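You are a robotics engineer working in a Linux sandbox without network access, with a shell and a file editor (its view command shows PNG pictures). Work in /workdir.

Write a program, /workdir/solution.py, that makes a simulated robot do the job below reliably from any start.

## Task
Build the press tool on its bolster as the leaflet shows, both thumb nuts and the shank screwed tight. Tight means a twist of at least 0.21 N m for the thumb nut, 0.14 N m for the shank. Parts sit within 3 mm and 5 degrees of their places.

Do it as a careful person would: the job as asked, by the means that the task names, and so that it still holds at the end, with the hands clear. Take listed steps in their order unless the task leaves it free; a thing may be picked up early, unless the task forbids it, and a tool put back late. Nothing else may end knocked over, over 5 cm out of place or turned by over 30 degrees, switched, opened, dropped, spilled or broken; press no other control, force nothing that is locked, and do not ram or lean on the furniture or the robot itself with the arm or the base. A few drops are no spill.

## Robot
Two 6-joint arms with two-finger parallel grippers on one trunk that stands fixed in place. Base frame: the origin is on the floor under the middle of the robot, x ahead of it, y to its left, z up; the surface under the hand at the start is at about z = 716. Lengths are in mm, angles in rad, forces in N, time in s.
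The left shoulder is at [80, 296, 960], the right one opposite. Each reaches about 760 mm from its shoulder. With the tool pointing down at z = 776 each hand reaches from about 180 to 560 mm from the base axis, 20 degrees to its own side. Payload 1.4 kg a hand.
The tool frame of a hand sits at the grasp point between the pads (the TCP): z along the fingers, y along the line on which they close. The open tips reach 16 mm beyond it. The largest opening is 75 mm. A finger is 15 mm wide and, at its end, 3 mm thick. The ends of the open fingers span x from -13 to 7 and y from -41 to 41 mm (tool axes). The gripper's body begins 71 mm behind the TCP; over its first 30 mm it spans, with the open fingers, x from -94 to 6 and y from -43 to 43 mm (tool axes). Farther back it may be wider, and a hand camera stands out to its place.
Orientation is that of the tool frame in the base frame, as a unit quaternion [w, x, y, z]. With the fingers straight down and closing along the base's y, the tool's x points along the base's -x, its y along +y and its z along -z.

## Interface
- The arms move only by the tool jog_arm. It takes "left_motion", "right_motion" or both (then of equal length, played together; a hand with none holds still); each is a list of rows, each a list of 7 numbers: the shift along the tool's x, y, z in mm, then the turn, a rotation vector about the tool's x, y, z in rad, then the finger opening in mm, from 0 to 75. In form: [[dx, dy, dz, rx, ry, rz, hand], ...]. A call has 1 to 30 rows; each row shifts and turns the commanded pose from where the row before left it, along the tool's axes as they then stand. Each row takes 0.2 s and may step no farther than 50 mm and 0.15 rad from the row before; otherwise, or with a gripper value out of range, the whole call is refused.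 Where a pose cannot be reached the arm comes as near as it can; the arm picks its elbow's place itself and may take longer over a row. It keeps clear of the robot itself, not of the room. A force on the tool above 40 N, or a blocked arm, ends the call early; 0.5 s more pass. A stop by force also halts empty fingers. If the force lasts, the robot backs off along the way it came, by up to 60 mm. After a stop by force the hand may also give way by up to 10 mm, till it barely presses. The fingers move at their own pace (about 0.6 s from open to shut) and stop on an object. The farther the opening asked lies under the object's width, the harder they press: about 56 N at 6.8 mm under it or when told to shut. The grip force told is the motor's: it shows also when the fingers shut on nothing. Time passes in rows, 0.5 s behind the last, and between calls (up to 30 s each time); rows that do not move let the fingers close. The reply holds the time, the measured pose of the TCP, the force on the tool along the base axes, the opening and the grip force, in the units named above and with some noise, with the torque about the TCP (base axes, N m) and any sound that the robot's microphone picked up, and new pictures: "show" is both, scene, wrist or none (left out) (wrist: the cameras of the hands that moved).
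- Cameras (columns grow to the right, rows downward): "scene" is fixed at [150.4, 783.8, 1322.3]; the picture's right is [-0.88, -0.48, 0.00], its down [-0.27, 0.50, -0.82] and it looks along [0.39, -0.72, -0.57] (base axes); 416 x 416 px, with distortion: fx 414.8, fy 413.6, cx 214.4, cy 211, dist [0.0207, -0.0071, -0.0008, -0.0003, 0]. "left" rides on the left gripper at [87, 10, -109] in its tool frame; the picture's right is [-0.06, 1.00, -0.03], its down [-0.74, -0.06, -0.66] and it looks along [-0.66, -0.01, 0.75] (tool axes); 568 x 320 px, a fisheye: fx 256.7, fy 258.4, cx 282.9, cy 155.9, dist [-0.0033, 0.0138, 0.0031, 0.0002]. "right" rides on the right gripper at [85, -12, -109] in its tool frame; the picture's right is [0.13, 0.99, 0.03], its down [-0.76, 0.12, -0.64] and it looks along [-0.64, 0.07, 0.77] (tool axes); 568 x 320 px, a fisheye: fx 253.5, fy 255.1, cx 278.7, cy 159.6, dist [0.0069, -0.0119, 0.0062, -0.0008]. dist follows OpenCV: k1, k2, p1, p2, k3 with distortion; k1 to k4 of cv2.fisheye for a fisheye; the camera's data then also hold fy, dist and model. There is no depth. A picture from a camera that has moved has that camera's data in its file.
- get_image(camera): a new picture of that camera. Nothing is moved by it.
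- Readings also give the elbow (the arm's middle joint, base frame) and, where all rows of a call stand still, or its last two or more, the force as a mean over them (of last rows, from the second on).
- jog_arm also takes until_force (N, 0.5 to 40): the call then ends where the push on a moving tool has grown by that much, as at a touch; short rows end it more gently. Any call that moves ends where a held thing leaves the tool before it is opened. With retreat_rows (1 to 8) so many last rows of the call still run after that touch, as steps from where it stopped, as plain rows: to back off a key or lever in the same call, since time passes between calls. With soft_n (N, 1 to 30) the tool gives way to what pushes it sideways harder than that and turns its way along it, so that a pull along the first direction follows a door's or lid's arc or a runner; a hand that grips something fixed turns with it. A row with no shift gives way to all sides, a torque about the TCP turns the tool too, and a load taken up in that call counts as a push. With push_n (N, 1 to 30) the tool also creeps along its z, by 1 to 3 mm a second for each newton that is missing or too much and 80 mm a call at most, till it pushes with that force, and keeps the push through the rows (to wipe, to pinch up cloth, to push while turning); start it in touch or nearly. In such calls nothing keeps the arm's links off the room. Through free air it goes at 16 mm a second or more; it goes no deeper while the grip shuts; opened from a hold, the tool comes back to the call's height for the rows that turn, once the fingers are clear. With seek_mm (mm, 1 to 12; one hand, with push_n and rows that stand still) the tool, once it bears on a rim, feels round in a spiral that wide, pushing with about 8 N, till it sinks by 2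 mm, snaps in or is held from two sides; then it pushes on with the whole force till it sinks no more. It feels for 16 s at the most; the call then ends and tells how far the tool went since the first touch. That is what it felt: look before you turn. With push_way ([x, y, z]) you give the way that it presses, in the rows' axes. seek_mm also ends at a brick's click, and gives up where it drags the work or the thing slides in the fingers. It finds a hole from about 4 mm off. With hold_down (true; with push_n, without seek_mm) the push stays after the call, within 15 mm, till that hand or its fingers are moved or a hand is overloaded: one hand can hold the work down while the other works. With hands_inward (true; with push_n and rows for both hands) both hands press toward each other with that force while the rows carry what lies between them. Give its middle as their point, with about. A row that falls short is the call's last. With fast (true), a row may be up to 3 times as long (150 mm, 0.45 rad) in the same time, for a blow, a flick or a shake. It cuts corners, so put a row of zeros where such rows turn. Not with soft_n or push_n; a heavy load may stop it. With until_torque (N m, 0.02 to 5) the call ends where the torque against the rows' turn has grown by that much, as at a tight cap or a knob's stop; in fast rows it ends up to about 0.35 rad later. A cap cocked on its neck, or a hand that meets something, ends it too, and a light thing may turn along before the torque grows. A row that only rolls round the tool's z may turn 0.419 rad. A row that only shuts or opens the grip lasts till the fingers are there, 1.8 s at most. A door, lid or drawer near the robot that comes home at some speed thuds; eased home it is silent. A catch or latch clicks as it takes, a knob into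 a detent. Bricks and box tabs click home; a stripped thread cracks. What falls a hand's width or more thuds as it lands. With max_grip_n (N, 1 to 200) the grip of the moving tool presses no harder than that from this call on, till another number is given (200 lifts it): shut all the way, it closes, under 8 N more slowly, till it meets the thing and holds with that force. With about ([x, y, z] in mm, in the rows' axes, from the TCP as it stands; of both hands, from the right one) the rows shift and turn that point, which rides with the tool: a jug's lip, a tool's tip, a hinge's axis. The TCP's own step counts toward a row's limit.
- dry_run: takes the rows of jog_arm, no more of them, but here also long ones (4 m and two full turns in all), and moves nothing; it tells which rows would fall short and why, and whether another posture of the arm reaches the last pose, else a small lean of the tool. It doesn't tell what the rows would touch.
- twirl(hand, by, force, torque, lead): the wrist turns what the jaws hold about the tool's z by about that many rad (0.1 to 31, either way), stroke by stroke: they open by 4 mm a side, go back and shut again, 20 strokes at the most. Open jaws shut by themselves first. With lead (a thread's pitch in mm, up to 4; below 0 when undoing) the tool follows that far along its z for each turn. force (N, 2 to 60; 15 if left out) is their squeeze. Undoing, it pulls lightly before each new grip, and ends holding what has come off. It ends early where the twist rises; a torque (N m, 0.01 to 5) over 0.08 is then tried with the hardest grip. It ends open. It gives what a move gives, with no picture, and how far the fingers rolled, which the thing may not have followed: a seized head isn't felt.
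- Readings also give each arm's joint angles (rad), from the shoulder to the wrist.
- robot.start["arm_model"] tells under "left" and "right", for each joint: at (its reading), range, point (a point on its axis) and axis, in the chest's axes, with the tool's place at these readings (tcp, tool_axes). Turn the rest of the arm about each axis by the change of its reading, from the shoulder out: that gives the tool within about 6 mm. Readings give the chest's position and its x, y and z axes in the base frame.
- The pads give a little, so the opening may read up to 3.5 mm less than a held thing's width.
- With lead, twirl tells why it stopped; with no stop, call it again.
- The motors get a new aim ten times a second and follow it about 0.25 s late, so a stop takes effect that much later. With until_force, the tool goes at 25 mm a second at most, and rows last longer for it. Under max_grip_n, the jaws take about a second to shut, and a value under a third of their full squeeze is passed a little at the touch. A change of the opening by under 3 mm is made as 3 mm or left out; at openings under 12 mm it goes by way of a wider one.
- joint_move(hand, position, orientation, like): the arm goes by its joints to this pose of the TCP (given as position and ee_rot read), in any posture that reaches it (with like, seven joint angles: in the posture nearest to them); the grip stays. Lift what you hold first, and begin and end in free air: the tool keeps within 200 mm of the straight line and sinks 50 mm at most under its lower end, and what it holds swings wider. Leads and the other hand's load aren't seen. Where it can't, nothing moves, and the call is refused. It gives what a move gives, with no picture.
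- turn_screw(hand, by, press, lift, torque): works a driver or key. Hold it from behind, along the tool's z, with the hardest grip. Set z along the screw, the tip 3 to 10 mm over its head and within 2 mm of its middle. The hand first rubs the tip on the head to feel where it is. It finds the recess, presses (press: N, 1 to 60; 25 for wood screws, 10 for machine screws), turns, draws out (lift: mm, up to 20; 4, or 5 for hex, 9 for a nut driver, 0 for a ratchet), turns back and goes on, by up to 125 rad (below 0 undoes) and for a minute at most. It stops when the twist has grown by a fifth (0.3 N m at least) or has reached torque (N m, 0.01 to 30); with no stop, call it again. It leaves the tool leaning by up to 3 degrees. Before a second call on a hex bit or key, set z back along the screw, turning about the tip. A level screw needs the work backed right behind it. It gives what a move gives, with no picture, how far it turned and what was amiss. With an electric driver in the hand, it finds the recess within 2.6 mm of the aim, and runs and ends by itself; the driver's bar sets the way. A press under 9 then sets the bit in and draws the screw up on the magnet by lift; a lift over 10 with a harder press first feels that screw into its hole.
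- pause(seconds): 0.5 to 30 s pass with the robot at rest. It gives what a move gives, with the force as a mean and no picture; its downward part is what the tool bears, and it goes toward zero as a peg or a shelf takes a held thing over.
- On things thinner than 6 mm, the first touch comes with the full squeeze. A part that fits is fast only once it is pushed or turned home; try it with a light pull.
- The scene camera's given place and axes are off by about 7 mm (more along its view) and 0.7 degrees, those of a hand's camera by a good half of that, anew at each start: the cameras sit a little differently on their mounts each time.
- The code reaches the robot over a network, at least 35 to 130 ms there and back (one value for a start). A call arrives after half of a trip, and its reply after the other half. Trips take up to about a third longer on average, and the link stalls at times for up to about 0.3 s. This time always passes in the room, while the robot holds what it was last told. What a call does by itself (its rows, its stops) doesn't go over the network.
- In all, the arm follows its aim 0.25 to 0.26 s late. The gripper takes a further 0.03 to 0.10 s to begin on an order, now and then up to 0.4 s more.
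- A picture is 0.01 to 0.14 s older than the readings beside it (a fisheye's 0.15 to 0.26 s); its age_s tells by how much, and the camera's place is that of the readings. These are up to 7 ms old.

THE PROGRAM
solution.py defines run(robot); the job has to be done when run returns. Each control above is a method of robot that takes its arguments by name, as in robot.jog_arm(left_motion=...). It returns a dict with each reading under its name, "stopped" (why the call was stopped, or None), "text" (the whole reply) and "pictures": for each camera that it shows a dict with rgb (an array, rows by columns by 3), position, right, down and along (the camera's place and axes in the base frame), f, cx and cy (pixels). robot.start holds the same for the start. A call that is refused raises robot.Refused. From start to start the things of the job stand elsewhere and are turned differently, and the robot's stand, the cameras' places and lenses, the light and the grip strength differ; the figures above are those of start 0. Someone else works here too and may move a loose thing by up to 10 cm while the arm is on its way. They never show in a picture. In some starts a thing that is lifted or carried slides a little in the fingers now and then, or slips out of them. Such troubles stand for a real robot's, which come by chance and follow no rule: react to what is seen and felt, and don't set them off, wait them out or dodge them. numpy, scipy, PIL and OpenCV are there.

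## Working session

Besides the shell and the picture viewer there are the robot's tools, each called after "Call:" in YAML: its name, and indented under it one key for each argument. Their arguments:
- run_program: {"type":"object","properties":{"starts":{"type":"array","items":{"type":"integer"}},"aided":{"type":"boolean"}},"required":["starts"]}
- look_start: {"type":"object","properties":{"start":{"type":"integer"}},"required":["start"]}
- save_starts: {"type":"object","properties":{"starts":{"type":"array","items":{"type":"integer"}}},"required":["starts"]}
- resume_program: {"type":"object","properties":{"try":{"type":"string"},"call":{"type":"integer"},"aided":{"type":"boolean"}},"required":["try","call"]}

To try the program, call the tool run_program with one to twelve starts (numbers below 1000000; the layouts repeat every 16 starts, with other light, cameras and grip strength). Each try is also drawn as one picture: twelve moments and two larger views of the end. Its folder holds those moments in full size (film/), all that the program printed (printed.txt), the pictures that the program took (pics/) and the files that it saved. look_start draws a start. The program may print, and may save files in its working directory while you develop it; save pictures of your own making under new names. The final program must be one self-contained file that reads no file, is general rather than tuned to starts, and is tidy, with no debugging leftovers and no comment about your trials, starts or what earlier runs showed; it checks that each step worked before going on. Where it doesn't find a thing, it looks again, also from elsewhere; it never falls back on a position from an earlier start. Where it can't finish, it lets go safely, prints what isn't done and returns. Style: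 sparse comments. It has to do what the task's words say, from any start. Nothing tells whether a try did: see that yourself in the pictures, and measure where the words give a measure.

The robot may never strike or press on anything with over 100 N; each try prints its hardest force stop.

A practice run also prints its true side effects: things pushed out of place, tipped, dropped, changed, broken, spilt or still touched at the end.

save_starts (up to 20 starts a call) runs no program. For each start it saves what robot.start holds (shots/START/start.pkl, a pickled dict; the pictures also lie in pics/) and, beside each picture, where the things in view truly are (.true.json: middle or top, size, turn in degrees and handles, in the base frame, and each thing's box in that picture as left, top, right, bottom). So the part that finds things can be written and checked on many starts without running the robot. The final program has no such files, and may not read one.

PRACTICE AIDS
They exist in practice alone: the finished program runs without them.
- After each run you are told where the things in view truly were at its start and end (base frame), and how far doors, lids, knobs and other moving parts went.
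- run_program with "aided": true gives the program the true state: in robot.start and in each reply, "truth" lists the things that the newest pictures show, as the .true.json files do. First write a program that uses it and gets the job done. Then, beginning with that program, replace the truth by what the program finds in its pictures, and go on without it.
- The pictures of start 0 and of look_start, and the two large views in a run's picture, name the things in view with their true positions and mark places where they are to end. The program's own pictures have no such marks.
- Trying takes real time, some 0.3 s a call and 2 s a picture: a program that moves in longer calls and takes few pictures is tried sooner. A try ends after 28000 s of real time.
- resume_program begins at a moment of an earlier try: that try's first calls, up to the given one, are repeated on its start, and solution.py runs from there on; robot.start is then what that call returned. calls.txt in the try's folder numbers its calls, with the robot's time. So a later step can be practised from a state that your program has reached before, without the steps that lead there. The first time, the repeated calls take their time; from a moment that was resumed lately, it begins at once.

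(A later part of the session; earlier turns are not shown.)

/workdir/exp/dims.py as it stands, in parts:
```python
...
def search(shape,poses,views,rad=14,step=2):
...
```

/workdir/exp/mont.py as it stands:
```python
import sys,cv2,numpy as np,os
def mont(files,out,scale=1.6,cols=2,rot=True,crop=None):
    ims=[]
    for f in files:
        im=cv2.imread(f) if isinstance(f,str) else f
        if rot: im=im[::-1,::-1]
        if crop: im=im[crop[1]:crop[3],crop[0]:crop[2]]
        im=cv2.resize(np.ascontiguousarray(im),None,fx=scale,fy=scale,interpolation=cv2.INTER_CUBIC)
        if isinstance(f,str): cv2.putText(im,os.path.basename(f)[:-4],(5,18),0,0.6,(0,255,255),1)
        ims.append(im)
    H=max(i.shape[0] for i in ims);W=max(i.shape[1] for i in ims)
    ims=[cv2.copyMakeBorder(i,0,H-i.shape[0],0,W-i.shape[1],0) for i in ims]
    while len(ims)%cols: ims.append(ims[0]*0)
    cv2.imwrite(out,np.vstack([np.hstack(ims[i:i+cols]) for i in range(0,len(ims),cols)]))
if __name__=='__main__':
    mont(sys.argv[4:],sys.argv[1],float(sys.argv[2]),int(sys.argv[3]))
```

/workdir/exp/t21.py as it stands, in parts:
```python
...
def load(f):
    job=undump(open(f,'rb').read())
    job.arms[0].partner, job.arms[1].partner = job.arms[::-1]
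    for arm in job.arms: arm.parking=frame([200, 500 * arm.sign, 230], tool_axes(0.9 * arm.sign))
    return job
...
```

```bash
cd /workdir && cat src/j_screw.py src/k_job.py src/z_dev.py build.py exp/res.py
```

```text
# ---------------------------------------------------------------- screwing

LIGHT_GRIP = 12


class Screwing:
    """Runs a part down the thread that it stands on, in strokes about its axis, and tightens it."""

    def __init__(self, bench, arms, part, start, thread):
        length = thread.length * bench.size
        self.bench, self.part, self.thread, self.height = bench, part, thread, length
        self.seat = Seat(start.pose @ frame(-length * Z), start.body, [length + max(start.mouths)])
        self.opening = part.shape.width + 12
        sweeps = [(self.sweep(arm, poses), arm, pitch) for arm in arms
                  for pitch, poses in zip(PITCHES, grasps(part.shape, part.T)) if 0.15 < pitch < 0.8]
        self.tools, self.arm, _ = max(sweeps, key=lambda sweep: len(sweep[0]) - 12 * sweep[2])
        note("SWEEP", len(self.tools), self.arm.side, _)
        if len(self.tools) < 3:
            raise Trouble(f"no hand can turn the {part.name}")

    def sweep(self, arm, poses):
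        """The longest clockwise run of the tool poses round the part that the arm can go through."""
        postures = arm.postures(poses)
        free = [arm.leeway(q) > 0.25 and abs(q[5]) < 1.6 and clearance(self.bench, arm, T, self.opening, self.part, self.part.T) > 2
                for q, T in zip(postures, poses)]
        runs = [list(run) for ok, run in itertools.groupby(range(23, -25, -1), free.__getitem__) if ok]
        return inv(self.part.T) @ poses[max(runs, key=len, default=[])]

    def pose(self, tool, above=0.0):
        return nudged(self.seat.T, (self.height + above) * Z) @ tool

    def approach(self):
        arm, first = self.arm, self.tools[0]
        arm.opening = self.opening
        travel(self.bench, arm, self.pose(first, 35))
        self.height = max(height_left(self.bench, arm, self.part, self.seat), 0)
        arm.reach(self.pose(first, 30), (2.5, 2.5, 5), tries=3, turn=0.1)
        arm.follow(arm.line(self.pose(first, 30), self.pose(first, 2), 6))

    def run(self):
        arm, bench, twists = self.arm, self.bench, []
        advance = self.thread.pitch * bench.size * (len(self.tools) - 1) / 24
        park(bench, arm.partner)
        self.approach()
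        for count in range(1, 21):
            try:
                twists.append(self.stroke(3.0 * (self.height > self.thread.length - 2 and count % 5 < 3)))
            except Trouble as why:
                note("!! stroke", why)
                arm.load = 0.0
                withdraw(arm, 30)
                self.approach()
                continue
            self.height = max(self.height - advance, 0)
            if twists[-1] > np.median(twists) + 0.1 and self.tighten(np.median(twists[:10])):
                withdraw(arm, 40)
                return
            if count % 5 == 0:
                self.height = max(height_left(bench, arm, self.part, self.seat), 0)
            self.part.put(nudged(self.seat.T, self.height * Z))
        raise Trouble(f"the {self.part.name} does not tighten")

    def stroke(self, push):
        """One turn of the hand with a light grip, which slips once the part is home; returns the twist felt."""
        arm = self.arm
        arm.reach(self.pose(self.tools[0]), (3, 3, 2), tries=3, turn=0.15)
        path = [arm.solve(self.pose(tool)) for tool in self.tools]
        arm.opening, arm.load = 0, -push
        arm.follow(path[1:], wait=1, fast=True, max_grip_n=LIGHT_GRIP)
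        twist, gap = arm.twist, arm.gap
        note("STROKE", true_of(arm, self.part), self.height, (path[-1] - arm.q) * 1e3, twist, gap, DEV.last[arm.side + "_finger_force"])
        arm.load = 0.0
        arm.ease()
        arm.opening = self.opening
        arm.follow(path[-2::-1], wait=1, fast=True)
        arm.sync()
        if gap < self.part.shape.width - 4:
            raise Lost(self.part)
        return twist

    def tighten(self, idle):
        """Twists harder step by step with the full grip; idle is the twist that the hand feels in a free turn."""
        arm, T = self.arm, self.pose(self.tools[0])
        arm.reach(T, (2, 2, 1.5), tries=3, turn=0.05)
        arm.grip(0)
        T = arm.pose
        for k in range(1, 30):
            arm.follow([arm.solve(nudged(T, turn=-0.04 * k * Z, about=self.part.centre))])
            note("TIGHT", k, true_of(arm, self.part), (arm.command - arm.q) * 1e3, offset(T, arm.pose)[5] * 1e3, arm.twist, idle, DEV.last[arm.side + "_finger_force"])
            if arm.twist - idle > DEV.limit[0]:
                break
        DEV.limit.pop(0)
        arm.ease()
        arm.grip(self.opening)
        return True


# ---------------------------------------------------------------- the job

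# Tool poses of the left hand for the survey: x, y, z, yaw, tilt, side lean. The right hand mirrors them.
SURVEY = [(250, 420, 165, 0.3, -0.5, 0), (260, 230, 165, -0.2, -0.5, 0.15), (270, 40, 155, -0.1, -0.45, -0.1),
          (390, 0, 155, -1.4, -0.05, 0.1), (470, 70, 155, 0.4, 0, -0.1), (400, 170, 180, -0.4, -0.2, 0),
          (390, 330, 155, 0.9, -0.2, 0.2), (270, 560, 160, 1.0, -0.3, 0), (380, 480, 165, 0, -0.2, -0.1),
          (480, 520, 160, 0.7, 0.2, 0), (510, 400, 155, -0.7, -0.05, 0), (520, 220, 155, 0.1, 0.1, 0.1),
          (470, 50, 160, -0.5, 0.15, 0), (380, 120, 160, 0.8, 0, 0)]

# The leaflet's steps: the plate that gives the place, places along it, levels of the seat and of the openings,
# free slide, push, whether to stir, and the thread (length, pitch, twist in N m) that takes it on from there.
Thread = namedtuple("Thread", "length pitch twist")
Step = namedtuple("Step", "name base places level mouths slack force stir thread", defaults=[False, None])
STEPS = [Step("dowel", "bolster", (-DOWEL_X, DOWEL_X), 4, [22], 0, 18),
         Step("die plate", "bolster", (0,), 22, [62], 0, 18),
         Step("spacer", "bolster", (-DOWEL_X, DOWEL_X), 36, [62], 12, 12),
         Step("stripper plate", "bolster", (0,), 46, [62], 0, 18),
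         Step("pillar", "bolster", (-PILLAR_X, PILLAR_X), 4, [22], 0, 18),
         Step("spring", "bolster", (-PILLAR_X, PILLAR_X), 22, [104], 20, 6),
         Step("bush", "bolster", (-PILLAR_X, PILLAR_X), 66, [104], 15, 18),
         Step("punch plate", "bolster", (0,), 72, [104, 88], 0, 18),
         Step("thin punch", "punch plate", (-PUNCH_X, PUNCH_X), -24, [14], 0, 12, True),
         Step("thick punch", "punch plate", (0,), -24, [14], 0, 12, True),
         Step("head plate", "punch plate", (0,), 24, [48], 0, 18),
         Step("thumb nut", "punch plate", (-DOWEL_X, DOWEL_X), 43.5, [48], 0, 6, thread=Thread(7.5, 1.25, 0.21)),
         Step("shank", "head plate", (0,), 8, [12], 0, 6, thread=Thread(6, 1.5, 0.14))]


class Builder:
    def __init__(self, robot):
        self.arms = [Arm(robot, side) for side in ("left", "right")]
        self.arms[0].partner, self.arms[1].partner = self.arms[::-1]
        self.bench = None

    def survey_poses(self, arm):
        poses = [frame([x, arm.sign * y, z], tool_axes(arm.sign * yaw, tilt, arm.sign * side))
                 for x, y, z, yaw, tilt, side in SURVEY]
        return [T for T in poses if arm.leeway(arm.postures(T)) > 0.03]

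    def survey(self):
        """Calibrates both arms and finds the parts."""
        self.arms[1].follow([self.arms[1].solve(self.arms[1].parking)])
        shots = []
        for arm in self.arms:
            taken, fingers = [], []
            for n, T in enumerate(self.survey_poses(arm)):
                arm.opening = 0
                arm.follow([arm.solve(T)], 2)
                taken.append((arm.picture(), arm, arm.q, arm.command - arm.q, 0))
                if n in (1, 5):
                    fingers.append((taken[-1][0], 0))
                    for gap in (75, 35):
                        arm.grip(gap)
                        fingers.append((arm.picture(), arm.gap))
            arm.follow([arm.solve(arm.parking)])
            arm.fit_mount(fingers)
            shots += [Shot(*state) for state in taken]
        self.bench = Bench(shots)
        self.bench.find(shots)
        self.bench.built = self.bench.named("bolster")
        note("SURVEY", self.bench.size, self.bench.missing())
        dump("survey", (self, shots))

    def install(self, step, x):
        bench, size = self.bench, self.bench.size
        goal = Seat(frame(np.array([x, 0, step.level]) * size), sorted(bench.built, key=lambda p: p.name != step.base),
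                    [(mouth - step.level) * size for mouth in step.mouths], step.slack, step.force, step.stir)
        for _ in range(6):
            part = min((p for p in bench.named(step.name) if p not in bench.built), key=lambda p: norm(p.T[:3, 3] - goal.T[:3, 3]))
            note("PLAN", step.name, x, part.centre)
            start, _ = plan(bench, self.arms, part, goal)
            park(bench, start.arm.partner)
            hold = pick(bench, part, start)
            _, stop = plan(bench, self.arms, part, goal)
            hold.put(stop)
            if stop.seat is goal and height_left(bench, start.arm, part, goal) < 2.6:
                part.put(goal.T if part.shape.round else part.T)
                if step.thread:
                    Screwing(bench, self.arms, part, goal, step.thread).run()
                bench.built.append(part)
                return
        raise Trouble(f"the {step.name} is not in its place")

    def build(self):
        if self.bench is None:
            self.survey()
        for step, x in [(step, x) for step in STEPS for x in step.places][len(self.bench.built) - 1:]:
            dump("state_" + step.name, self)
            self.install(step, x)
        dump("state_end", self)
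        for arm in self.arms:
            park(self.bench, arm)


def run(robot):
    Builder(robot).build()
# ---------------------------------------------------------------- development only
import pickle, sys, types, io, base64, zlib, time, traceback
np.set_printoptions(precision=1, suppress=True, linewidth=200)
DEV = types.SimpleNamespace(calls=0, time=0.0, log=None, replies=[], pics=0)


def note(*a):
    if DEV.log is None:
        DEV.log = open('log.txt', 'w')
    print(f'[{DEV.calls} {DEV.time:.0f}]', *(f'{x:.2f}' if isinstance(x, (float, np.floating)) else x for x in a), file=DEV.log, flush=True)


class Spy:
    def __init__(self, robot):
        self._r, self.start, self.Refused = robot, robot.start, robot.Refused

    def __getattr__(self, name):
        def call(**k):
            DEV.calls += 1
            o = getattr(self._r, name)(**k)
            DEV.time = o.get('time', DEV.time)
            DEV.last = o if 'left_position' in o else DEV.last
            DEV.replies.append((DEV.calls, name, k, {a: b for a, b in o.items() if a != 'pictures'}))
            odd = [l for l in o['text'].splitlines() if not l.startswith(('time:', 'left_', 'right_', 'chest', 'left joints allow', 'right joints allow'))]
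            if name != 'get_image' and (odd or o.get('stopped')):
                note('!!', name, o.get('stopped'), odd)
            return o
        return call


class Dumper(pickle.Pickler):
    def persistent_id(self, obj):
        if isinstance(obj, Spy):
            return 'robot'
        if isinstance(obj, type) and globals().get(obj.__name__) is obj and obj.__module__ == Solid.__module__:
            return obj.__name__

    def reducer_override(self, obj):
        if isinstance(obj, View):
            d = {k: v for k, v in obj.__dict__.items() if k not in ('open_pixels', 'colours', 'grain', 'rgb')}
            white = obj.arm.white if hasattr(obj, 'arm') else 1
            d['_png'] = cv2.imencode('.png', (obj.rgb * white).round().clip(0, 255).astype(np.uint8))[1].tobytes(), white
            return object.__new__, (type(obj),), d
        return NotImplemented


def _view_state(self, d):
    png, white = d.pop('_png', (None, None))
    self.__dict__.update(d)
    if png is not None:
        self.rgb = (cv2.imdecode(np.frombuffer(png, np.uint8), 1) / white).astype(np.float32)


View.__setstate__ = _view_state


def dump(name, obj):
    with open(f'{DEV.calls:04d}_{name.replace(" ", "_")}.pkl', 'wb') as f:
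        Dumper(f, 4).dump(obj)


def undump(data, robot=None):
    u = pickle.Unpickler(io.BytesIO(data))
    u.persistent_load = lambda k: robot if k == 'robot' else globals()[k]
    return u.load()


def felt(arm):
    return np.array(DEV.last[arm.side + '_ft_force']), np.array(DEV.last[arm.side + '_torque']) * 1e3


final_run = globals().get('run')


def run(robot):
    robot, t = Spy(robot), time.time()
    DEV.last = robot.start
    try:
        (globals().get('experiment') or final_run)(robot)
    except Exception:
        note(traceback.format_exc())
        print("EXC", traceback.format_exc().splitlines()[-1])
    finally:
        note('END wall', time.time() - t)
        pickle.dump(DEV.replies, open('replies.pkl', 'wb'))


def true_of(arm, part):
    if not getattr(DEV, 'aided', 0):
        return ''
    things = arm.robot.get_image(camera=arm.side).get('truth', [])
    things = things if isinstance(things, list) else sum(things.values(), [])
    return [(t['centre'], t['yaw'], t['tilt']) for t in things if part.name in str(t.get('name', t))]
"""build.py [final | experiment.py [state.pkl]]"""
import sys, glob, re, base64, zlib
text = ''.join(open(f).read() for f in sorted(glob.glob('/workdir/src/[a-y]_*.py')))
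if sys.argv[1:] == ['final']:
    text = re.sub(r'(?m)^ *(note|dump)\(.*\n', '', text).rstrip() + '\n'
else:
    text += '\n\n' + open('/workdir/src/z_dev.py').read()
    if len(sys.argv) > 2:
        text += f"\nSTATE = zlib.decompress(base64.b64decode({base64.b64encode(zlib.compress(open(sys.argv[2], 'rb').read()))!r}))\n"
        text += f"DEV.calls = {int(sys.argv[2].split('/')[-1][:4])}\n"
    if len(sys.argv) > 1:
        text += '\n' + open(sys.argv[1]).read()
compile(text, 'solution.py', 'exec')
open('/workdir/solution.py', 'w').write(text)
print(len(text.splitlines()), 'lines', len(text), 'bytes')
def experiment(robot):
    job=undump(STATE,robot)
    job.arms[0].partner, job.arms[1].partner = job.arms[::-1]
    job.bench.resize(job.bench.size)
    for p in job.bench.parts:
        p.shape=job.bench.shapes[p.name];p.put(p.T)
    for arm in job.arms:
        arm.read(robot.start)
        arm.parking=frame([200, 500 * arm.sign, 230], tool_axes(0.9 * arm.sign))
    job.build()
```

```bash
cd /workdir && cat src/f_bench.py; grep -n "def \|^class " src/d_calib.py src/b_view.py
```

```text
# ---------------------------------------------------------------- what is on the bench

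CELL = 3.0
CELLS = np.dstack(np.meshgrid(np.arange(90, 870, CELL), np.arange(-690, 690, CELL), [0], indexing="ij"))
ON_BENCH = [2, 2, 0, 0, 0, 0.06]
ANYHOW = [2, 2, 2, 0.08, 0.08, 0.08]
LEANS = [(0, 0), (1, 0), (0.5, 0.2), (0.5, -0.2), (0.9, 0.4), (0.9, -0.4)]  # share of a ledge's height, and slope
LEAFLET_LEAN = 0.44


def cells_of(points):
    return tuple(((points - CELLS[0, 0])[..., :2] / CELL).round().astype(int).clip(0, np.array(CELLS.shape[:2]) - 1).T)


def poll(shots, colour, points):
    """The share of the pictures that show a colour at each point."""
    votes, voices = 0.0, 0.03
    for shot in shots:
        pixels, rays = shot.pixels(points), shot.eye - points
        weight = shot.sample(pixels, shot.open_pixels) * (norm(rays) < 620) * abs(rays[..., 2]) * 250 ** 2 / norm(rays) ** 3
        votes, voices = votes + weight * shot.shows(colour, pixels), voices + weight
    return (votes / voices).astype(np.float32)


def likeness(part, shots, yaws, ground=CELLS):
    """For each yaw and cell, how far the colours suggest that the part lies there."""
    steps = np.arange(-int(norm(part.skin[:, :2]).max() / CELL) - 5, 0) * CELL
    steps = np.concatenate([steps, [0], -steps[::-1]])
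    around = corners(steps, steps, [0]).reshape(len(steps), -1, 3)
    votes = poll(shots, part.cue, ground + part.coloured(around)[1] * Z)
    shadow = Solid(np.vstack([part.solids[0].points * [1, 1, 0] + z * Z for z in (-1, 1)]))
    maps = []
    for yaw in yaws:
        inner, outer = part.coloured(around @ rot(yaw * Z))[0], abs(shadow.distance(around @ rot(yaw * Z)) - 11) < 4
        maps.append(cv2.filter2D(votes, -1, inner / max(inner.sum(), 1) - outer / outer.sum()))
    return np.array(maps)


def peaks(heights, count, least):
    heights = blur(heights.astype(np.float32), 0.6)
    rows, cols = np.nonzero((heights == cv2.dilate(heights, np.ones((9, 9)))) & (heights > least))
    return sorted(zip(rows, cols), key=lambda cell: -heights[cell])[:count]


def nearest_views(shots, point, count=6):
    framing = [shot for shot in shots if shot.sees(point + 15 * spokes(4)).any() and norm(shot.eye - point) < 620]
    return sorted(framing, key=lambda shot: norm(shot.eye - point))[:count]


class Bench:
    """The knots, the leaflet and the parts, as far as they are known."""

    def __init__(self, shots):
        self.marks = calibrate(shots)
        self.parts, self.built = [], []
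        self.resize(0.97)
        self.leaflet = self.find_leaflet(shots)
        patches = ndimage.label(ndimage.binary_opening(poll(shots, "wood", CELLS) > 0.5, np.ones((7, 7))))[0]
        wood = cv2.findNonZero((patches == 1 + np.bincount(patches.ravel())[1:].argmax()).astype(np.uint8))
        top = cv2.fillConvexPoly(np.zeros(patches.shape, np.uint8), cv2.convexHull(wood), 1)
        self.margin = ndimage.distance_transform_edt(top) * CELL
        plates = [part for name in list(KINDS)[:5] for _, part in self.candidates(name, shots, [0])[:1]]
        fits = [fit_pose([part], nearest_views(shots, part.centre, 8), [], ON_BENCH + [0.04], reaches=(4, 3, 2, 1.5, 1.5))
                for part in plates]
        self.resize(self.size * (1 + np.median([x[6] for x, _, share in fits if share > 0.7] or [0])))

    def resize(self, size):
        self.size = size
        self.shapes = {name: Shape(kind, size) for name, kind in KINDS.items()}

    def new(self, name, T):
        return Part(name, self.shapes[name], T)

    def named(self, name):
        return [part for part in self.parts if part.name == name]

    def missing(self):
        return [name for name, kind in KINDS.items() if len(self.named(name)) < kind.count]

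    def find_leaflet(self, shots):
        """A wedge behind the straight edge where bench wood meets leaning paper."""
        paper, wood = poll(shots, "grey", CELLS), poll(shots, "wood", CELLS)
        shape = Shape(Kind(1, "grey", [(40, 330, 0, 2)], [], []), 1.0).solids[0]
        steps = np.arange(-60, 61) * CELL
        around = corners(steps, steps, [1]).reshape(len(steps), -1, 3)
        best = -1.0, None
        for yaw in np.arange(-0.6, 0.6, 0.025):
            behind, before = (shape.distance(around @ rot(yaw * Z) + d * X) < 0 for d in (-20, 20))
            merit = (cv2.filter2D(paper - wood, -1, behind / behind.sum(), borderType=cv2.BORDER_CONSTANT)
                     + cv2.filter2D(wood, -1, before / before.sum(), borderType=cv2.BORDER_CONSTANT)) - CELLS[..., 0] / 2000
            if merit.max() > best[0]:
                best = merit.max(), frame(CELLS.reshape(-1, 3)[merit.argmax()], rot(yaw * Z))
        face = best[1] @ frame(R=rot(LEAFLET_LEAN * Y))
        across = np.arange(-360, 361, CELL)
        strip = carry(face, corners([0], across, range(6, 40, 3))).reshape(len(across), -1, 3)
        gain = np.cumsum((poll(shots, "grey", strip) - poll(shots, "wood", strip) * 0.7 - 0.1).mean(1))
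        ends = across[gain[across < -165].argmin()] - 8, across[across > 165][gain[across > 165].argmax()] + 8
        return Solid(np.vstack([carry(face, corners([-3], ends, (0, 340))), carry(best[1], corners([190], ends, [0]))]))

    def evidence(self, part, views):
        """How surely pictures show the part where it is thought to be; None if it is out of sight."""
        others = [p for p in self.parts if p is not part]
        grid = corners(*(np.linspace(a.min(), a.max(), 12)[1:-1] for a in part.solids[0].points.T[:2]), [0])
        on_top, level = part.coloured(grid)
        spots, votes = grid[on_top] + level * Z, []
        for view in views:
            seen = view.sees(spots, [solid for p in others for solid in p.solids])
            if seen.sum() > 0.4 * len(seen):
                votes.append(view.shows(part.colour, view.pixels(spots[seen])[None]).mean())
        return best_shift([part], views, others, 0)[0] * min(1.0, 0.3 + np.mean(votes)) if votes else None

    def settle(self, parts, views, radius, turns=(0,), ledge=0.0):
        """Moves parts as one to where they show best, within radius, by one of the turns, and maybe onto a ledge."""
        others, centre = [p for p in self.parts if p not in parts], parts[0].solids[0].centre
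        motions = [nudged(np.eye(4), turn=turn * Z, about=centre)
                   @ nudged(np.eye(4), lift * ledge * Z, slope * cross(Z, parts[0].T[:3, 2]), centre)
                   for turn in turns for lift, slope in (LEANS if ledge else LEANS[:1])]
        tried = [best_shift([p.at(motion @ p.T) for p in parts], views, others, radius) for motion in motions]
        k = np.argmax([merit for merit, _ in tried])
        move_all(parts, frame(tried[k][1]) @ motions[k])
        return fit_pose(parts, views, others, ANYHOW if ledge else ON_BENCH, frame(parts[0].centre))[2]

    def group(self, part):
        """The part with all that moves along with it, the carrier first."""
        racks = [[rack] + [p for p in self.parts if p.shape.round and rack.distance(p.T[:3, 3]) < 0]
                 for rack in self.named("rack")]
        return next(list(parts) for parts in (self.built, *racks, [part]) if part in parts)

    def align(self, shot, parts, spread):
        """Moves the shot so that it shows the parts where they are thought to be; returns how well they fit."""
        before = parts[0].T
        x, _, share = fit_pose(parts, [shot], self.parts, spread)
        motion = before @ inv(parts[0].T)
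        move_all(parts, motion)
        if share > 0.4:
            shot.move(motion)
        note("  align", len(parts), x[:6] * [1, 1, 1, 1e3, 1e3, 1e3], share)
        return share

    def register(self, shot, slack=1.0):
        """Finds where a picture was taken from, by the knots and the large parts around."""
        count = locate(shot, self.marks, slack)
        note("  look", count, shot.wobble * [1, 1, 1, 1e3, 1e3, 1e3])
        large = [p for p in self.parts if not p.shape.round and p not in (shot.arm.held, shot.arm.partner.held)
                 and norm(p.centre - shot.eye) < 400 and shot.sees(p.skin).mean() > 0.15]
        if large:
            large.sort(key=lambda p: norm(p.centre - shot.tool[:3, 3]))
            if self.align(shot, large, WOBBLE * (1 if count >= 5 else 2)) < 0.6 and count < 6:
                merit, shift = best_shift(large, [shot], self.parts, 16)
                note("!! coarse", merit, shift)
                if merit > 0.25:
                    shot.move(frame(-shift))
                    self.align(shot, large, 4 * WOBBLE)
        return shot

    def ground(self):
        """The cells, raised onto the plates and the rack."""
        ground = CELLS.copy()
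        for block in (part.solids[0] for part in self.parts if not part.shape.round):
            under = block.distance(CELLS + block.centre[2] * Z) < 0
            ground[under, 2] = ground[under, 2].clip(block.points[:, 2].max())
        return ground

    def candidates(self, name, shots, rests):
        """(evidence, part) for the places where such a part may lie, the likeliest first."""
        shape, ground, found = self.shapes[name], self.ground(), []
        for rest in (shape.rests[k] for k in rests):
            on_end = abs(rest[2, 2]) > 0.9
            yaws = [0.0] if shape.round and on_end else np.arange(0, np.pi * (2 - on_end), 0.2 if shape.round else 0.06)
            turns = [0] if len(yaws) == 1 else [-0.03, 0, 0.03] if on_end else np.add.outer([0, np.pi], [-0.1, 0, 0.1]).ravel()
            maps = likeness(self.new(name, rest), shots, yaws, ground if shape.round else CELLS)
            heights = maps.max(0) * (self.margin > 4)
            for cell in peaks(heights, 5 + 7 * (len(yaws) == 1), 0.15):
                part = self.new(name, frame(CELLS[cell], rot(yaws[maps[:, cell[0], cell[1]].argmax()] * Z)) @ rest)
                views = nearest_views(shots, part.centre)
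                ledge = ground[..., 2][cells_of(part.skin)].max() * shape.round
                if views and self.vacant(part.at(nudged(part.T, ledge * Z)), 6):
                    self.settle([part], views, 6, turns, ledge)
                    weight = 1 if on_end else heights[cell] / heights.max() * 1.4
                    found.append((weight * (self.evidence(part, views) or 0.0), part))
        return sorted(found, key=lambda entry: -entry[0])

    def vacant(self, part, overlap=2.5):
        return self.leaflet.distance(part.centre) > 0 and all(part.gap_to(other) > -overlap for other in self.parts)

    def find_rack(self, shots):
        """The rack shows by the bright tops of the pins that stand in it."""
        slots = [(name, np.array([x, -RACK_ROW, RACK_FLOOR]) * self.size) for name, x in RACK_SLOTS]
        tops = {name: cv2.dilate(likeness(self.new(name, frame(p * Z)), shots, [0.0])[0], np.ones((3, 3)))
                for name, p in slots[1:3]}
        yaws = np.arange(0, 2 * np.pi, 0.04)
        maps = np.array([sum(np.roll(tops[name].clip(0, 0.6), -(rot(yaw * Z) @ p / CELL).round().astype(int)[:2], (0, 1))
                             for name, p in slots) for yaw in yaws])
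        for cell in peaks(maps.max(0) * (self.margin > 35), 12, 0.5):
            T = frame(CELLS[cell], rot(yaws[maps[:, cell[0], cell[1]].argmax()] * Z))
            parts = [self.new("rack", T)] + [self.new(name, T @ frame(p)) for name, p in slots]
            if self.settle(parts, nearest_views(shots, T[:3, 3] + 40 * Z, 8), 6, (-0.04, 0, 0.04)) > 0.55:
                self.parts += parts
                return

    def find(self, shots, any_face=False):
        """Adds the missing parts that the shots show."""
        if "rack" in self.missing():
            self.find_rack(shots)
        for large in (True, False):
            views = [shot.without(self.parts) for shot in shots]
            found = [entry for name in self.missing() if name != "rack" and self.shapes[name].round != large
                     for entry in self.candidates(name, views, range(3) if any_face else [int(name == "shank")])]
            for evidence, part in sorted(found, key=lambda entry: -entry[0]):
                ok = evidence > 0.15 and part.name in self.missing() and self.vacant(part)
                note("cand", part.name, round(evidence, 2), part.centre.round(), ok, self.vacant(part))
                if ok:
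                    self.parts.append(part)


src/d_calib.py:7:def find_knots(view):
src/d_calib.py:35:def match_spots(a, b):
src/d_calib.py:56:class Shot(View):
src/d_calib.py:59:    def __init__(self, picture, arm, q, lead, gap, other_hand=()):
src/d_calib.py:66:    def knots(self):
src/d_calib.py:69:    def settle(self):
src/d_calib.py:75:    def move(self, motion):
src/d_calib.py:80:    def sightings(self, which, marks, width):
src/d_calib.py:91:def adjust(shots, links, rounds, width):
src/d_calib.py:130:def calibrate(shots):
src/d_calib.py:149:def locate(shot, marks, slack=1.0):
src/b_view.py:3:def blur(image, sigma):
src/b_view.py:7:class View:
src/b_view.py:10:    def __init__(self, picture, T, blockers=(), white=1.0):
src/b_view.py:19:    def eye(self):
src/b_view.py:22:    def stretch(self, angle):
src/b_view.py:25:    def pixels(self, points):
src/b_view.py:31:    def on_level(self, pixels, z=0.0):
src/b_view.py:39:    def inside(self, pixels, margin=3):
src/b_view.py:44:    def sees(self, points, others=()):
src/b_view.py:55:    def sample(self, pixels, image=None):
src/b_view.py:60:    def beside(self, solids):
src/b_view.py:69:    def open_pixels(self):
src/b_view.py:76:    def colours(self):
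src/b_view.py:93:    def grain(self):
src/b_view.py:100:    def without_edges(self, outlines):
src/b_view.py:109:    def without(self, parts):
src/b_view.py:118:    def shows(self, colour, pixels):
src/b_view.py:121:    def agreement(self, points, tangents, shifts):
src/b_view.py:129:    def plan(self, corner, shape, z=0.0, step=1.0):
src/b_view.py:137:    def normals(self, points, tangents):
src/b_view.py:142:    def edges(self, pixels, normals, reach):
src/b_view.py:160:def fit_outlines(outlines, spread, reaches=(4, 3, 2, 1.5, 1.5)):
```

```bash
cd /workdir && grep -E "STROKE|TIGHT|SWEEP|SEEN|!!" runs/029_start9/log.txt | cut -c1-190 | tr -s ' ' | head -90
```

```text
[1089 0] SWEEP 12 right 0.21
[1092 1709] SEEN thumb nut -0.89 -1.00 42.34 20.31 0.66 [-0.4 -0.3 -1. ] 0.83
[1096 1713] STROKE 0 [([335.0, 288.0, 727.0], 134.0, 0), ([454.0, -62.0, 831.0], -113.0, 0)]
[1100 1719] STROKE [([335.0, 288.0, 727.0], 134.0, 0), ([454.0, -62.0, 831.0], -120.0, 0)] 0 [-0.4 0.3 -3.3 16.4 2.2 77.5] 0.21 26.30 12.20
[1105 1728] STROKE [([335.0, 288.0, 727.0], 134.0, 0), ([454.0, -62.0, 831.0], -125.0, 0)] 0 [-0.4 -1.1 -1. 13.9 0.4 68.5] 0.18 26.30 10.80
[1110 1737] STROKE [([335.0, 288.0, 727.0], 134.0, 0), ([454.0, -62.0, 831.0], -128.0, 0)] 0 [ 2.5 -4.6 3.1 11.1 6.5 66.9] 0.12 26.60 9.30
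[1115 1746] STROKE [([335.0, 288.0, 727.0], 134.0, 0), ([454.0, -62.0, 831.0], -130.0, 0)] 0 [ 1.8 -0.7 -4.6 17.9 1.1 68.3] 0.11 26.60 12.20
[1121 1752] TIGHT 1 [([335.0, 288.0, 727.0], 134.0, 0), ([455.0, -62.0, 831.0], -130.0, 0)] [ -0.3 -1.7 6.4 -21.2 -11.6 34.9] -17.88 0.18 0.11 50.10
[1123 1753] TIGHT 2 [([335.0, 288.0, 727.0], 134.0, 0), ([454.0, -62.0, 831.0], -132.0, 0)] [ 2.5 -32.7 5.4 -16.3 13.3 42.5] -48.75 0.26 0.11 50.10
[1125 1754] TIGHT 3 [([335.0, 288.0, 727.0], 134.0, 0), ([454.0, -62.0, 831.0], -133.0, 0)] [ -1.4 29.3 -13.4 -15.9 12.6 43.8] -87.52 0.31 0.11 49.90
[1127 1755] TIGHT 4 [([335.0, 288.0, 727.0], 134.0, 0), ([454.0, -62.0, 831.0], -135.0, 0)] [ 1. 27.7 -19.6 -18.5 12.7 45.7] -123.80 0.33 0.11 50.60
[1129 1756] TIGHT 5 [([335.0, 288.0, 727.0], 134.0, 0), ([455.0, -62.0, 831.0], -137.0, 0)] [ -5.6 12.9 -16.7 -21.1 10.7 44.9] -165.69 0.30 0.11 49.60
[1131 1757] TIGHT 6 [([335.0, 288.0, 727.0], 134.0, 0), ([455.0, -62.0, 831.0], -139.0, 0)] [ 0.2 -14.2 7.7 -25.8 13.1 47.8] -204.23 0.28 0.11 49.70
[1133 1757] TIGHT 7 [([335.0, 288.0, 727.0], 134.0, 0), ([455.0, -62.0, 831.0], -142.0, 0)] [ -0.4 -36.1 12.3 -23.6 11.7 46.9] -240.44 0.31 0.11 49.70
[1135 1758] TIGHT 8 [([335.0, 288.0, 727.0], 134.0, 0), ([455.0, -62.0, 831.0], -144.0, 0)] [ -6.1 -19.2 12.9 -24. 11. 46.7] -283.59 0.33 0.11 50.40
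[1137 1759] TIGHT 9 [([335.0, 288.0, 727.0], 134.0, 0), ([455.0, -62.0, 831.0], -146.0, 0)] [ -1.4 -26. 15.6 -26.2 11. 48.7] -321.08 0.32 0.11 49.70
[1139 1760] TIGHT 10 [([335.0, 288.0, 727.0], 134.0, 0), ([454.0, -62.0, 831.0], -148.0, 0)] [ -0.9 -37.1 14.2 -25.3 11.8 49.8] -359.81 0.35 0.11 50.40
[1141 1761] TIGHT 11 [([335.0, 288.0, 727.0], 134.0, 0), ([454.0, -62.0, 831.0], -150.0, 0)] [ -1.6 -35.5 15.5 -26.5 11.4 50.1] -399.13 0.33 0.11 49.70
[1143 1762] TIGHT 12 [([335.0, 288.0, 727.0], 134.0, 0), ([454.0, -62.0, 831.0], -152.0, 0)] [ -3.4 -40. 19.3 -29.2 10.7 51.4] -436.09 0.39 0.11 50.30
[1145 1762] TIGHT 13 [([335.0, 288.0, 727.0], 134.0, 0), ([454.0, -62.0, 831.0], -154.0, 0)] [ -8.2 -32.8 6.9 -18.1 11.9 50.9] -476.54 0.36 0.11 50.60
[1147 1763] TIGHT 14 [([335.0, 288.0, 727.0], 134.0, 0), ([454.0, -62.0, 831.0], -155.0, 0)] [ -8.6 29.3 -6.6 -15.7 12.8 54.4] -512.49 0.38 0.11 49.70
[1149 1764] TIGHT 15 [([335.0, 288.0, 727.0], 134.0, 0), ([454.0, -62.0, 831.0], -157.0, 0)] [ -8.6 25.4 -16.5 -21. 13. 54.4] -552.36 0.45 0.11 50.40
[1151 1765] TIGHT 16 [([335.0, 288.0, 727.0], 134.0, 0), ([455.0, -62.0, 831.0], -159.0, 1)] [ -8.2 -21.5 11.1 -29.5 13.3 55. ] -592.26 0.36 0.11 50.20
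[1153 1766] TIGHT 17 [([335.0, 288.0, 727.0], 134.0, 0), ([454.0, -62.0, 831.0], -162.0, 0)] [ -8.5 -36.9 13.8 -23.8 12.3 55.3] -631.62 0.39 0.11 49.90
[1155 1766] TIGHT 18 [([335.0, 288.0, 727.0], 134.0, 0), ([454.0, -62.0, 831.0], -164.0, 0)] [ -8.9 -27.8 15.6 -25. 12.3 55.8] -670.68 0.41 0.11 50.00
[1157 1767] TIGHT 19 [([335.0, 288.0, 727.0], 134.0, 0), ([454.0, -62.0, 831.0], -166.0, 0)] [ -9.4 -35.3 11.3 -21.3 12.2 53.5] -712.57 0.38 0.11 50.10
[1159 1768] TIGHT 20 [([335.0, 288.0, 727.0], 134.0, 0), ([454.0, -62.0, 831.0], -169.0, 0)] [-10.2 -0.6 11.4 -21.2 13.2 53.8] -751.23 0.40 0.11 50.30
[1161 1769] TIGHT 21 [([335.0, 288.0, 727.0], 134.0, 0), ([454.0, -62.0, 831.0], -171.0, 0)] [-10.6 -12.9 14. -24.2 12.7 56.7] -787.87 0.39 0.11 50.00
[1163 1770] TIGHT 22 [([335.0, 288.0, 727.0], 134.0, 0), ([454.0, -62.0, 831.0], -173.0, 0)] [-10.6 -35.6 17.3 -27.4 11.9 56. ] -828.69 0.43 0.11 50.50
[1165 1771] TIGHT 23 [([335.0, 288.0, 727.0], 134.0, 0), ([454.0, -62.0, 831.0], -175.0, 0)] [-10.9 -37.8 15.7 -25.4 11.5 53.7] -870.90 0.42 0.11 49.40
[1167 1771] TIGHT 24 [([335.0, 288.0, 727.0], 134.0, 0), ([454.0, -62.0, 831.0], -177.0, 0)] [ -9.8 -36.8 14.2 -23.5 14.1 56.7] -908.33 0.37 0.11 50.10
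[1169 1772] TIGHT 25 [([335.0, 288.0, 727.0], 134.0, 0), ([454.0, -62.0, 831.0], -178.0, 0)] [-10.6 -22.2 15.6 -24.3 13.9 59.9] -944.16 0.45 0.11 49.90
[1171 1773] TIGHT 26 [([335.0, 288.0, 727.0], 134.0, 0), ([454.0, -62.0, 831.0], 180.0, 0)] [-10.2 -36.5 13.7 -22.9 16. 63.4] -980.41 0.46 0.11 50.10
[1173 1774] TIGHT 27 [([335.0, 288.0, 727.0], 134.0, 0), ([454.0, -62.0, 831.0], 178.0, 0)] [-10.3 -14.4 13.3 -21.7 16.9 64.5] -1018.99 0.48 0.11 50.20
[1175 1775] TIGHT 28 [([335.0, 288.0, 727.0], 134.0, 0), ([454.0, -62.0, 831.0], 176.0, 0)] [-10.4 -13. 14.5 -22. 17. 66.1] -1057.03 0.47 0.11 49.80
[1177 1776] TIGHT 29 [([335.0, 288.0, 727.0], 134.0, 0), ([454.0, -62.0, 831.0], 173.0, 0)] [-11.1 -24.2 13.6 -20.8 16. 66.4] -1096.20 0.48 0.11 49.80
[1180 1777] SEEN thumb nut -0.97 -2.00 41.61 19.89 0.63 [ 0. 0.2 -1.8] 0.63
[1203 1815] !! again [ 4.9 2.2 3.9 3.9 -3.7 -1.9]
[1290 1912] !! jog_arm None ['right hand out of reach, approached as far as the arm can: row 2 (row 2: the arm would meet the other arm; short by 4.0 mm and 0.017 rad)']
```

```bash
cd /workdir && python - <<'E'
import re,glob,collections
d=collections.defaultdict(list)
for f in sorted(glob.glob('runs/02[0-9]_start*/log.txt')):
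    name=None
    for l in open(f):
        m=re.search(r'PLAN ([a-z ]+) ',l)
        if m: name=m[1]
        m=re.search(r'confirm \[(.*)\] (\S+) (\S+)',l)
        if m:
            v=[float(x) for x in m[1].split()]
            d[name].append(f"{(v[0]**2+v[1]**2)**.5:.0f}/{m[2][1:]}/{m[3][1:]}")
for k,v in d.items(): print(k,' '.join(v))
E
cat exp/t20.py exp/t37.py; cat sm
```

```text
dowel 0/.80/.28 0/.85/.29 0/.87/.39 0/.74/.26 0/.79/.23 0/.77/.25 0/.85/.39 0/.84/.34 0/.92/.34 0/.79/.37 0/.87/.50 0/.87/.32
die plate 0/.96/.73 0/.92/.71 1/.02/0.00 0/.98/.79 0/.99/.85 0/.99/.75
spacer 1/.75/.48 1/.79/.59 1/.86/.57 1/.79/.50 1/.78/.48 1/.92/.57 0/.80/.46 1/.70/.52 0/.74/.43 0/.83/.34
stripper plate 0/.97/.82 0/.99/.79 5/.07/.02 0/.99/.83 0/.00/.84
pillar 0/.78/.49 0/.85/.42 0/.81/.17 0/.87/.14 0/.82/.44 0/.91/.41 0/.87/.30 0/.91/.32
spring 0/.87/.58 1/.87/.61 2/.71/.45 0/.74/.56 2/.60/.49 2/.00/.58
bush 0/.57/.50 1/.60/.35 0/.55/.27 1/.59/.20 0/.60/.35 1/.69/.36 1/.60/.44
punch plate 0/.94/.74 0/.97/.79 0/.96/.78
thin punch 4/.88/.56 2/.40/one 1/.85/.55 0/.87/.45 0/.79/.48 0/.76/.50 1/.86/.49 0/.75/.47 1/.82/.54 0/.80/.55
thick punch 0/.75/.58
head plate 0/.00/.83
thumb nut 1/.68/.56 1/.80/.56 1/.75/.55 1/.77/.57 0/.79/.56 1/.72/.51
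shank 2/.59/.34 2/.49/.46
from off import *
import off,types
np.set_printoptions(precision=1)
L=[];off.note=lambda *a:L.append(a)
def fake(s):
    arms=survey_of(s)[0];b=pickle.load(open(f'cache/b{s}.pkl','rb'));b.built=b.named('bolster')
    return arms,b
def goal_of(bench,step,x):
    size=bench.size
    return Seat(frame(np.array([x,0,step.level])*size),sorted(bench.built,key=lambda p:p.name!=step.base),[(m-step.level)*size for m in step.mouths],step.slack,step.force)
if __name__=='__main__':
  for s in map(int,sys.argv[1:]):
    arms,bench=fake(s);size=bench.size;out=[];t=time.time()
    for step in STEPS:
        for x in step.places:
            goal=goal_of(bench,step,x)
            c=[p for p in bench.named(step.name) if p not in bench.built]
            if not c: continue
            part=min(c,key=lambda p:norm(p.T[:3,3]-goal.T[:3,3]))
            try:
                a,b=plan(bench,arms,part,goal);u=L[-1][2]
                if L[-1][1]>5: out.append(step.name[:3]+':'+'>'.join('LR'[e[1]]+str(e[2]) for e in u[::2])+f'({L[-1][1]-2:.1f})'+'^'*(b.lift>0))
            except Trouble as e: out.append(step.name[:3]+':FAIL'+str(part.centre.round()))
            part.put(goal.T);bench.built.append(part)
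    print(s%16,round(time.time()-t),*out)
from t20 import *
def show(st,label):
    out=[]
    for k in (0,1):
        ps=np.flatnonzero(np.isfinite(st.by_turn[k].min(-1)))
        rs=[]
        for p in ps:
            r=max(clearance(st.bench,st.arms[k],st.poses[p,t],st.part.shape.width+9,st.part,st.seat.T) for t in np.flatnonzero(np.isfinite(st.by_turn[k,p])))
            rs.append(f'{np.degrees(PITCHES[p]):.0f}:{r:.0f}')
        out.append('LR'[k]+' '+' '.join(rs))
    print('   ',label,' | '.join(out))
for a in sys.argv[1:]:
    s,names=a.split(':');s=int(s)
    arms,bench=fake(s);B=bench.built[0]
    print(s%16,'bolster',B.centre[:2],round(np.degrees(heading(B.T[:3,0]))),[round(norm((B.centre-a.base)[:2])) for a in arms])
    for step in STEPS:
        for x in step.places:
            goal=goal_of(bench,step,x)
            part=min([p for p in bench.named(step.name) if p not in bench.built],key=lambda p:norm(p.T[:3,3]-goal.T[:3,3]))
            if step.name[:3] in names and x>=0:
                print('  ',step.name,part.centre[:2].round(),round(np.degrees(heading(part.T[:3,0 if part.T[2,2]>.8 else 2]))))
                show(Station(bench,arms,part,Seat(part.T)),'src');show(Station(bench,arms,part,goal),'dst')
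            part.put(goal.T);bench.built.append(part)
#!/bin/bash
# summary of a run: sm 011 3 5 ...
r=$1; shift
for s in "$@"; do echo -n "== $s"; ./lg ${r}_start$s/ | grep -E "PECK|SEEN|GRIP|!!|TROUBLE|TIGHT|lower [1-9]" | sed -e 's/ plate//; s/thin punch/thin/; s/thick punch/thick/; s/thumb nut/nut/; s/^\[\([0-9]*\) [0-9]*\]/\1/' | tr -d '[]' | awk -v from=${FROM:-0} '$1>=from{ if ($2=="GRIP") printf "\n%s %s g%.1f",$1,$3,$4; else if ($2=="PECK") printf " P(%s %s %.1f)",$10,$11,$12; else if ($2=="lower") printf " L%d:%s",$3,$6; else if ($2=="SEEN") printf " S%.1f(%s %s %s) m%d/%d e%s",$4,$9,$10,$11,$6,$7,$8; else printf " %s",$0}'; echo; done
```

```bash
cd /workdir && sed -n 40,128p src/b_view.py; sed -n 52,79p src/d_calib.py; sed -n 149,170p src/d_calib.py; cat exp/ed.py; cp -r src src_030
```

```text
        size = np.array(self.rgb.shape[1::-1])
        framed = ((pixels > margin) & (pixels < size - 1 - margin)).all(-1)
        return framed & (norm(pixels - self.middle) < size[0] / 2 - 10 - margin)

    def sees(self, points, others=()):
        seen = self.inside(self.pixels(points))
        rays = unit(points - self.eye)
        for solids, grow in ((self.blockers, 0.9), (others, 0.0)):
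            if solids and seen.any():
                ways, radii = np.array([s.centre for s in solids]) - self.eye, np.array([s.radius for s in solids])
                near = (ways ** 2).sum(1) - (rays @ ways.T) ** 2 < (radii + 2) ** 2
                for k in np.flatnonzero(near[seen].any(0)):
                    seen &= ~solids[k].hides(self.eye, points, grow)
        return seen

    def sample(self, pixels, image=None):
        pixels = np.asarray(pixels, np.float32)
        return cv2.remap(self.rgb if image is None else image, pixels[..., 0], pixels[..., 1],
                         cv2.INTER_CUBIC, borderMode=cv2.BORDER_REPLICATE)

    def beside(self, solids):
        """1 where the picture does not show these solids."""
        mask, steps = np.ones(self.rgb.shape[:2], np.uint8), np.linspace(0, 1, 5)[:, None, None, None]
        for solid in solids:
            points = (solid.points[:, None] * steps + solid.points * (1 - steps)).reshape(-1, 3)
            cv2.fillConvexPoly(mask, cv2.convexHull(self.pixels(points).round().astype(np.int32)), 0)
        return mask

    @cached_property
    def open_pixels(self):
        """1 where the picture shows the room rather than the hand or the lens's rim."""
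        rows, cols = np.indices(self.rgb.shape[:2])
        mask = self.inside(np.dstack([cols, rows]), 1) * self.beside(self.blockers)
        return cv2.erode(mask, np.ones((7, 7))).astype(np.float32)

    @cached_property
    def colours(self):
        hue, purity, light = cv2.split(cv2.cvtColor(blur(self.rgb, 0.8) + 3, cv2.COLOR_RGB2HSV))
        wood = (hue > 12) & (hue < 65) & (purity > 0.16) & (light > 30)
        light = light / np.median(np.append(light[wood], 120))
        usual = cv2.blur(np.dstack([hue, purity, wood]) * wood[..., None], (61, 61))
        usual_hue, usual_purity, _ = cv2.split(usual / (usual[..., 2:] + 1e-3))
        warm = ((hue < 65) | (hue > 350)) & (purity > 0.2)
        return {"wood": wood,
                "gold": warm,
                "gleam": warm & ((purity > usual_purity + 0.1) | (abs(hue - usual_hue) > 9) | (norm(self.grain) > 0.45)),
                "grey": (purity < 0.15) & (light > 0.45),
                "black": (purity < 0.25) & (light < 0.55),
                "red": ((hue < 18) | (hue > 345)) & (purity > 0.6),
                "blue": (abs(hue - 220) < 25) & (purity > 0.45),
                "green": (abs(hue - 135) < 40) & (purity > 0.28)}

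    @cached_property
    def grain(self):
        """Edge strength from 0 to 1, as a vector at twice the angle of the edge's normal."""
        smooth, light = blur(self.rgb, 0.7), 8 * (norm(blur(self.rgb, 2)) + 30)[..., None]
        across, down = cv2.Sobel(smooth, -1, 1, 0) / light, cv2.Sobel(smooth, -1, 0, 1) / light
        doubled = np.dstack([(across ** 2 - down ** 2).sum(-1), 2 * (across * down).sum(-1)])
        return blur(doubled / (norm(doubled) + 0.04 ** 2)[..., None], 0.8)

    def without_edges(self, outlines):
        """A copy of the view that is blind to the hands and to the edges along known outlines."""
        view = copy.copy(self)
        view.grain = self.grain * self.open_pixels[..., None]
        for points, tangents in outlines:
            ends = np.stack([self.pixels(points + reach * tangents) for reach in (-1.5, 1.5)], 1)
            cv2.polylines(view.grain, list((16 * ends).round().astype(np.int32)), False, 0, 2, cv2.LINE_8, 4)
        return view

    def without(self, parts):
        """A copy of the view that is blind to the edges and the colours of known parts."""
        parts = [part for part in parts if self.inside(self.pixels(part.skin)).any()]
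        view = self.without_edges([part.outline(self, parts) for part in parts])
        view.colours = dict(self.colours)
        for part in parts:
            view.colours[part.cue] = view.colours[part.cue] * self.beside(part.solids)
        return view

    def shows(self, colour, pixels):
        return self.sample(pixels, self.colours[colour].astype(np.float32))

    def agreement(self, points, tangents, shifts):
        """How well an outline follows the picture's edges, summed over its points, for each shift."""
        if not len(points):
            return np.zeros(len(shifts))
        across, down = self.normals(points, tangents)[1].T
        doubled = np.column_stack([across ** 2 - down ** 2, 2 * across * down])
        return (self.sample(self.pixels(points + shifts[:, None]), self.grain) * doubled).sum((1, 2))

        j = nearest[i]
    return list(zip(i, j)) if len(i) >= 10 else []


class Shot(View):
    """A hand camera's picture with the arm's state when it was taken."""

    def __init__(self, picture, arm, q, lead, gap, other_hand=()):
        super().__init__(picture, None, white=arm.white)
        self.arm, self.q, self.lead, self.gap, self.other_hand = arm, q, lead, gap, list(other_hand)
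        self.wobble = arm.bias.copy()
        self.settle()

    @cached_property
    def knots(self):
        return find_knots(self)

    def settle(self):
        T, self.slopes = self.arm.true_pose(self.q, self.lead, slopes=True)
        self.tool = nudged(T, self.wobble[:3], self.wobble[3:])
        self.T = self.tool @ self.arm.mount
        self.blockers = [solid.at(self.tool) for solid in self.arm.hand(self.gap)] + self.other_hand

    def move(self, motion):
        self.wobble = offset(self.arm.true_pose(self.q, self.lead, slopes=True)[0], motion @ self.tool)
        self.arm.bias = self.wobble.copy()
        self.settle()

def locate(shot, marks, slack=1.0):
    """Refines a shot's pose on the map of knots; unless slack is raised, its arm's model learns from it."""
    arm = shot.arm
    own = np.diag((WOBBLE * slack) ** 2)
    prior = inv(shot.slopes @ arm.error_cov @ shot.slopes.T + own)
    tree, which = cKDTree(marks), []
    for radius in (7, 5, 3, 2, 1.5, 1.5):
        gap, nearest = tree.query(shot.on_level(shot.knots)[:, :2])
        which = np.flatnonzero(gap < radius)
        miss, J, _ = shot.sightings(which, marks[nearest[which]], 0.4 * radius)
        shot.wobble += solve(J.T @ J + prior, J.T @ miss - prior @ shot.wobble)
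        shot.settle()
    if slack == 1 and len(which) >= 6:
        gain = arm.error_cov @ shot.slopes.T @ prior
        learnt = gain @ shot.wobble
        arm.error += learnt.reshape(-1, 6)
        arm.error_cov = arm.error_cov - gain @ (inv(prior) - inv(J.T @ J + prior)) @ gain.T
        shot.wobble -= shot.slopes @ learnt
    arm.bias = shot.wobble.copy()
    return len(which)


import glob
def sub(key,*pairs):
    f=glob.glob(f'/workdir/src/{key}_*.py')[0];s=open(f).read()
    for a,b in zip(pairs[::2],pairs[1::2]):
        if '…' in a:
            p,q=a.split('…');assert s.count(p)==1,(s.count(p),p);i=s.index(p);j=s.index(q,i+len(p)) if q else len(s)
            s=s[:i]+b+s[j:]
        else:
            assert s.count(a)==1,(s.count(a),a);s=s.replace(a,b)
    open(f,'w').write(s)
```

```bash
cd /workdir && python - <<'E'
import pickle,numpy as np
R=pickle.load(open('runs/029_start9/replies.pkl','rb'))
print([(c,round(o['right_torque'][2],2)) for c,n,k,o in R if n=='jog_arm' and 1115<c<1180])
E
grep -n "def plan\b\|\.plan(\|def reading" src/*.py; cat exp/e31.py; sed -n 1,25p exp/off.py
```

```text
[(1116, -0.19), (1117, -0.11), (1119, 0.07), (1120, 0.19), (1122, 0.3), (1124, 0.35), (1126, 0.37), (1128, 0.32), (1130, 0.31), (1132, 0.34), (1134, 0.36), (1136, 0.36), (1138, 0.38), (1140, 0.36), (1142, 0.43), (1144, 0.41), (1146, 0.42), (1148, 0.47), (1150, 0.4), (1152, 0.44), (1154, 0.45), (1156, 0.41), (1158, 0.44), (1160, 0.44), (1162, 0.46), (1164, 0.47), (1166, 0.42), (1168, 0.49), (1170, 0.49), (1172, 0.53), (1174, 0.51), (1176, 0.52), (1178, 0.09), (1179, -0.02)]
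src/b_view.py:129:    def plan(self, corner, shape, z=0.0, step=1.0):
src/d_calib.py:9:    rgb, valid = view.plan(PLAN_CORNER, PLAN_SHAPE)
src/h_plan.py:221:def plan(bench, arms, part, goal):
def experiment(robot):
    job=undump(STATE,robot)
    job.arms[0].partner, job.arms[1].partner = job.arms[::-1]
    job.bench.resize(job.bench.size)
    for p in job.bench.parts:
        p.shape=job.bench.shapes[p.name];p.put(p.T)
    for arm in job.arms:
        arm.read(robot.start)
        arm.parking=frame([200, 500 * arm.sign, 230], tool_axes(0.9 * arm.sign))
    p=job.bench.named("shank")[0];p.put(nudged(p.T,turn=np.pi*Z,about=p.solids[0].centre))
    DEV.limit=[0.6,1.5,1.5]
    job.build()
# offline helpers: load sources, build calibrated surveys
import pickle,glob,sys,time,json,os
sys.path.insert(0,'/workdir/exp')
from mont import mont
for f in sorted(glob.glob('/workdir/src/[a-z]_*.py')): exec(compile(open(f).read(),f,'exec'))
np.set_printoptions(precision=2,suppress=True,linewidth=200)
def readq(arm,o):
    q=np.array(o[arm.side+'_joint angles'])[JOINTS];T,J,_=arm.chain(q)
    w=np.array([10,10,10,1e3,1e3,1e3]);m=offset(T,frame(o[arm.side+'_position']-BENCH_HEIGHT*Z,quat_matrix(o[arm.side+'_ee_rot'])))*w;J=J*w[:,None]
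    return q+np.linalg.solve(J.T@J+1e6*np.eye(6),J.T@m)
def load_survey(s,fresh=False):
    fn=f'/workdir/exp/cache/s{s}.pkl'
    if os.path.exists(fn) and not fresh: return pickle.load(open(fn,'rb'))
    log=pickle.load(open(f'/workdir/runs/006_start{s}/log.pkl','rb'));st=log[0][2];shots=[];arms=[]
    for h in('left','right'):
        arm=ArmModel(h,st);V=[];arms.append(arm)
        for n,k,o in log:
            if 'left_position' in o: last=o
            if n=='get_image' and k['camera']==h: V.append((o['pictures'][h],last))
        assert arm.fit_mount([(V[i][0],V[i][1][h+'_finger_gap']) for i in(2,3,7,8,9)])
        for p,o in V:
            if o[h+'_finger_gap']<5:
                q=readq(arm,o);shots.append(Shot(p,arm,q,o['qc'][h]-q,0))
    marks=calibrate(shots)
    os.makedirs('/workdir/exp/cache',exist_ok=True)
```

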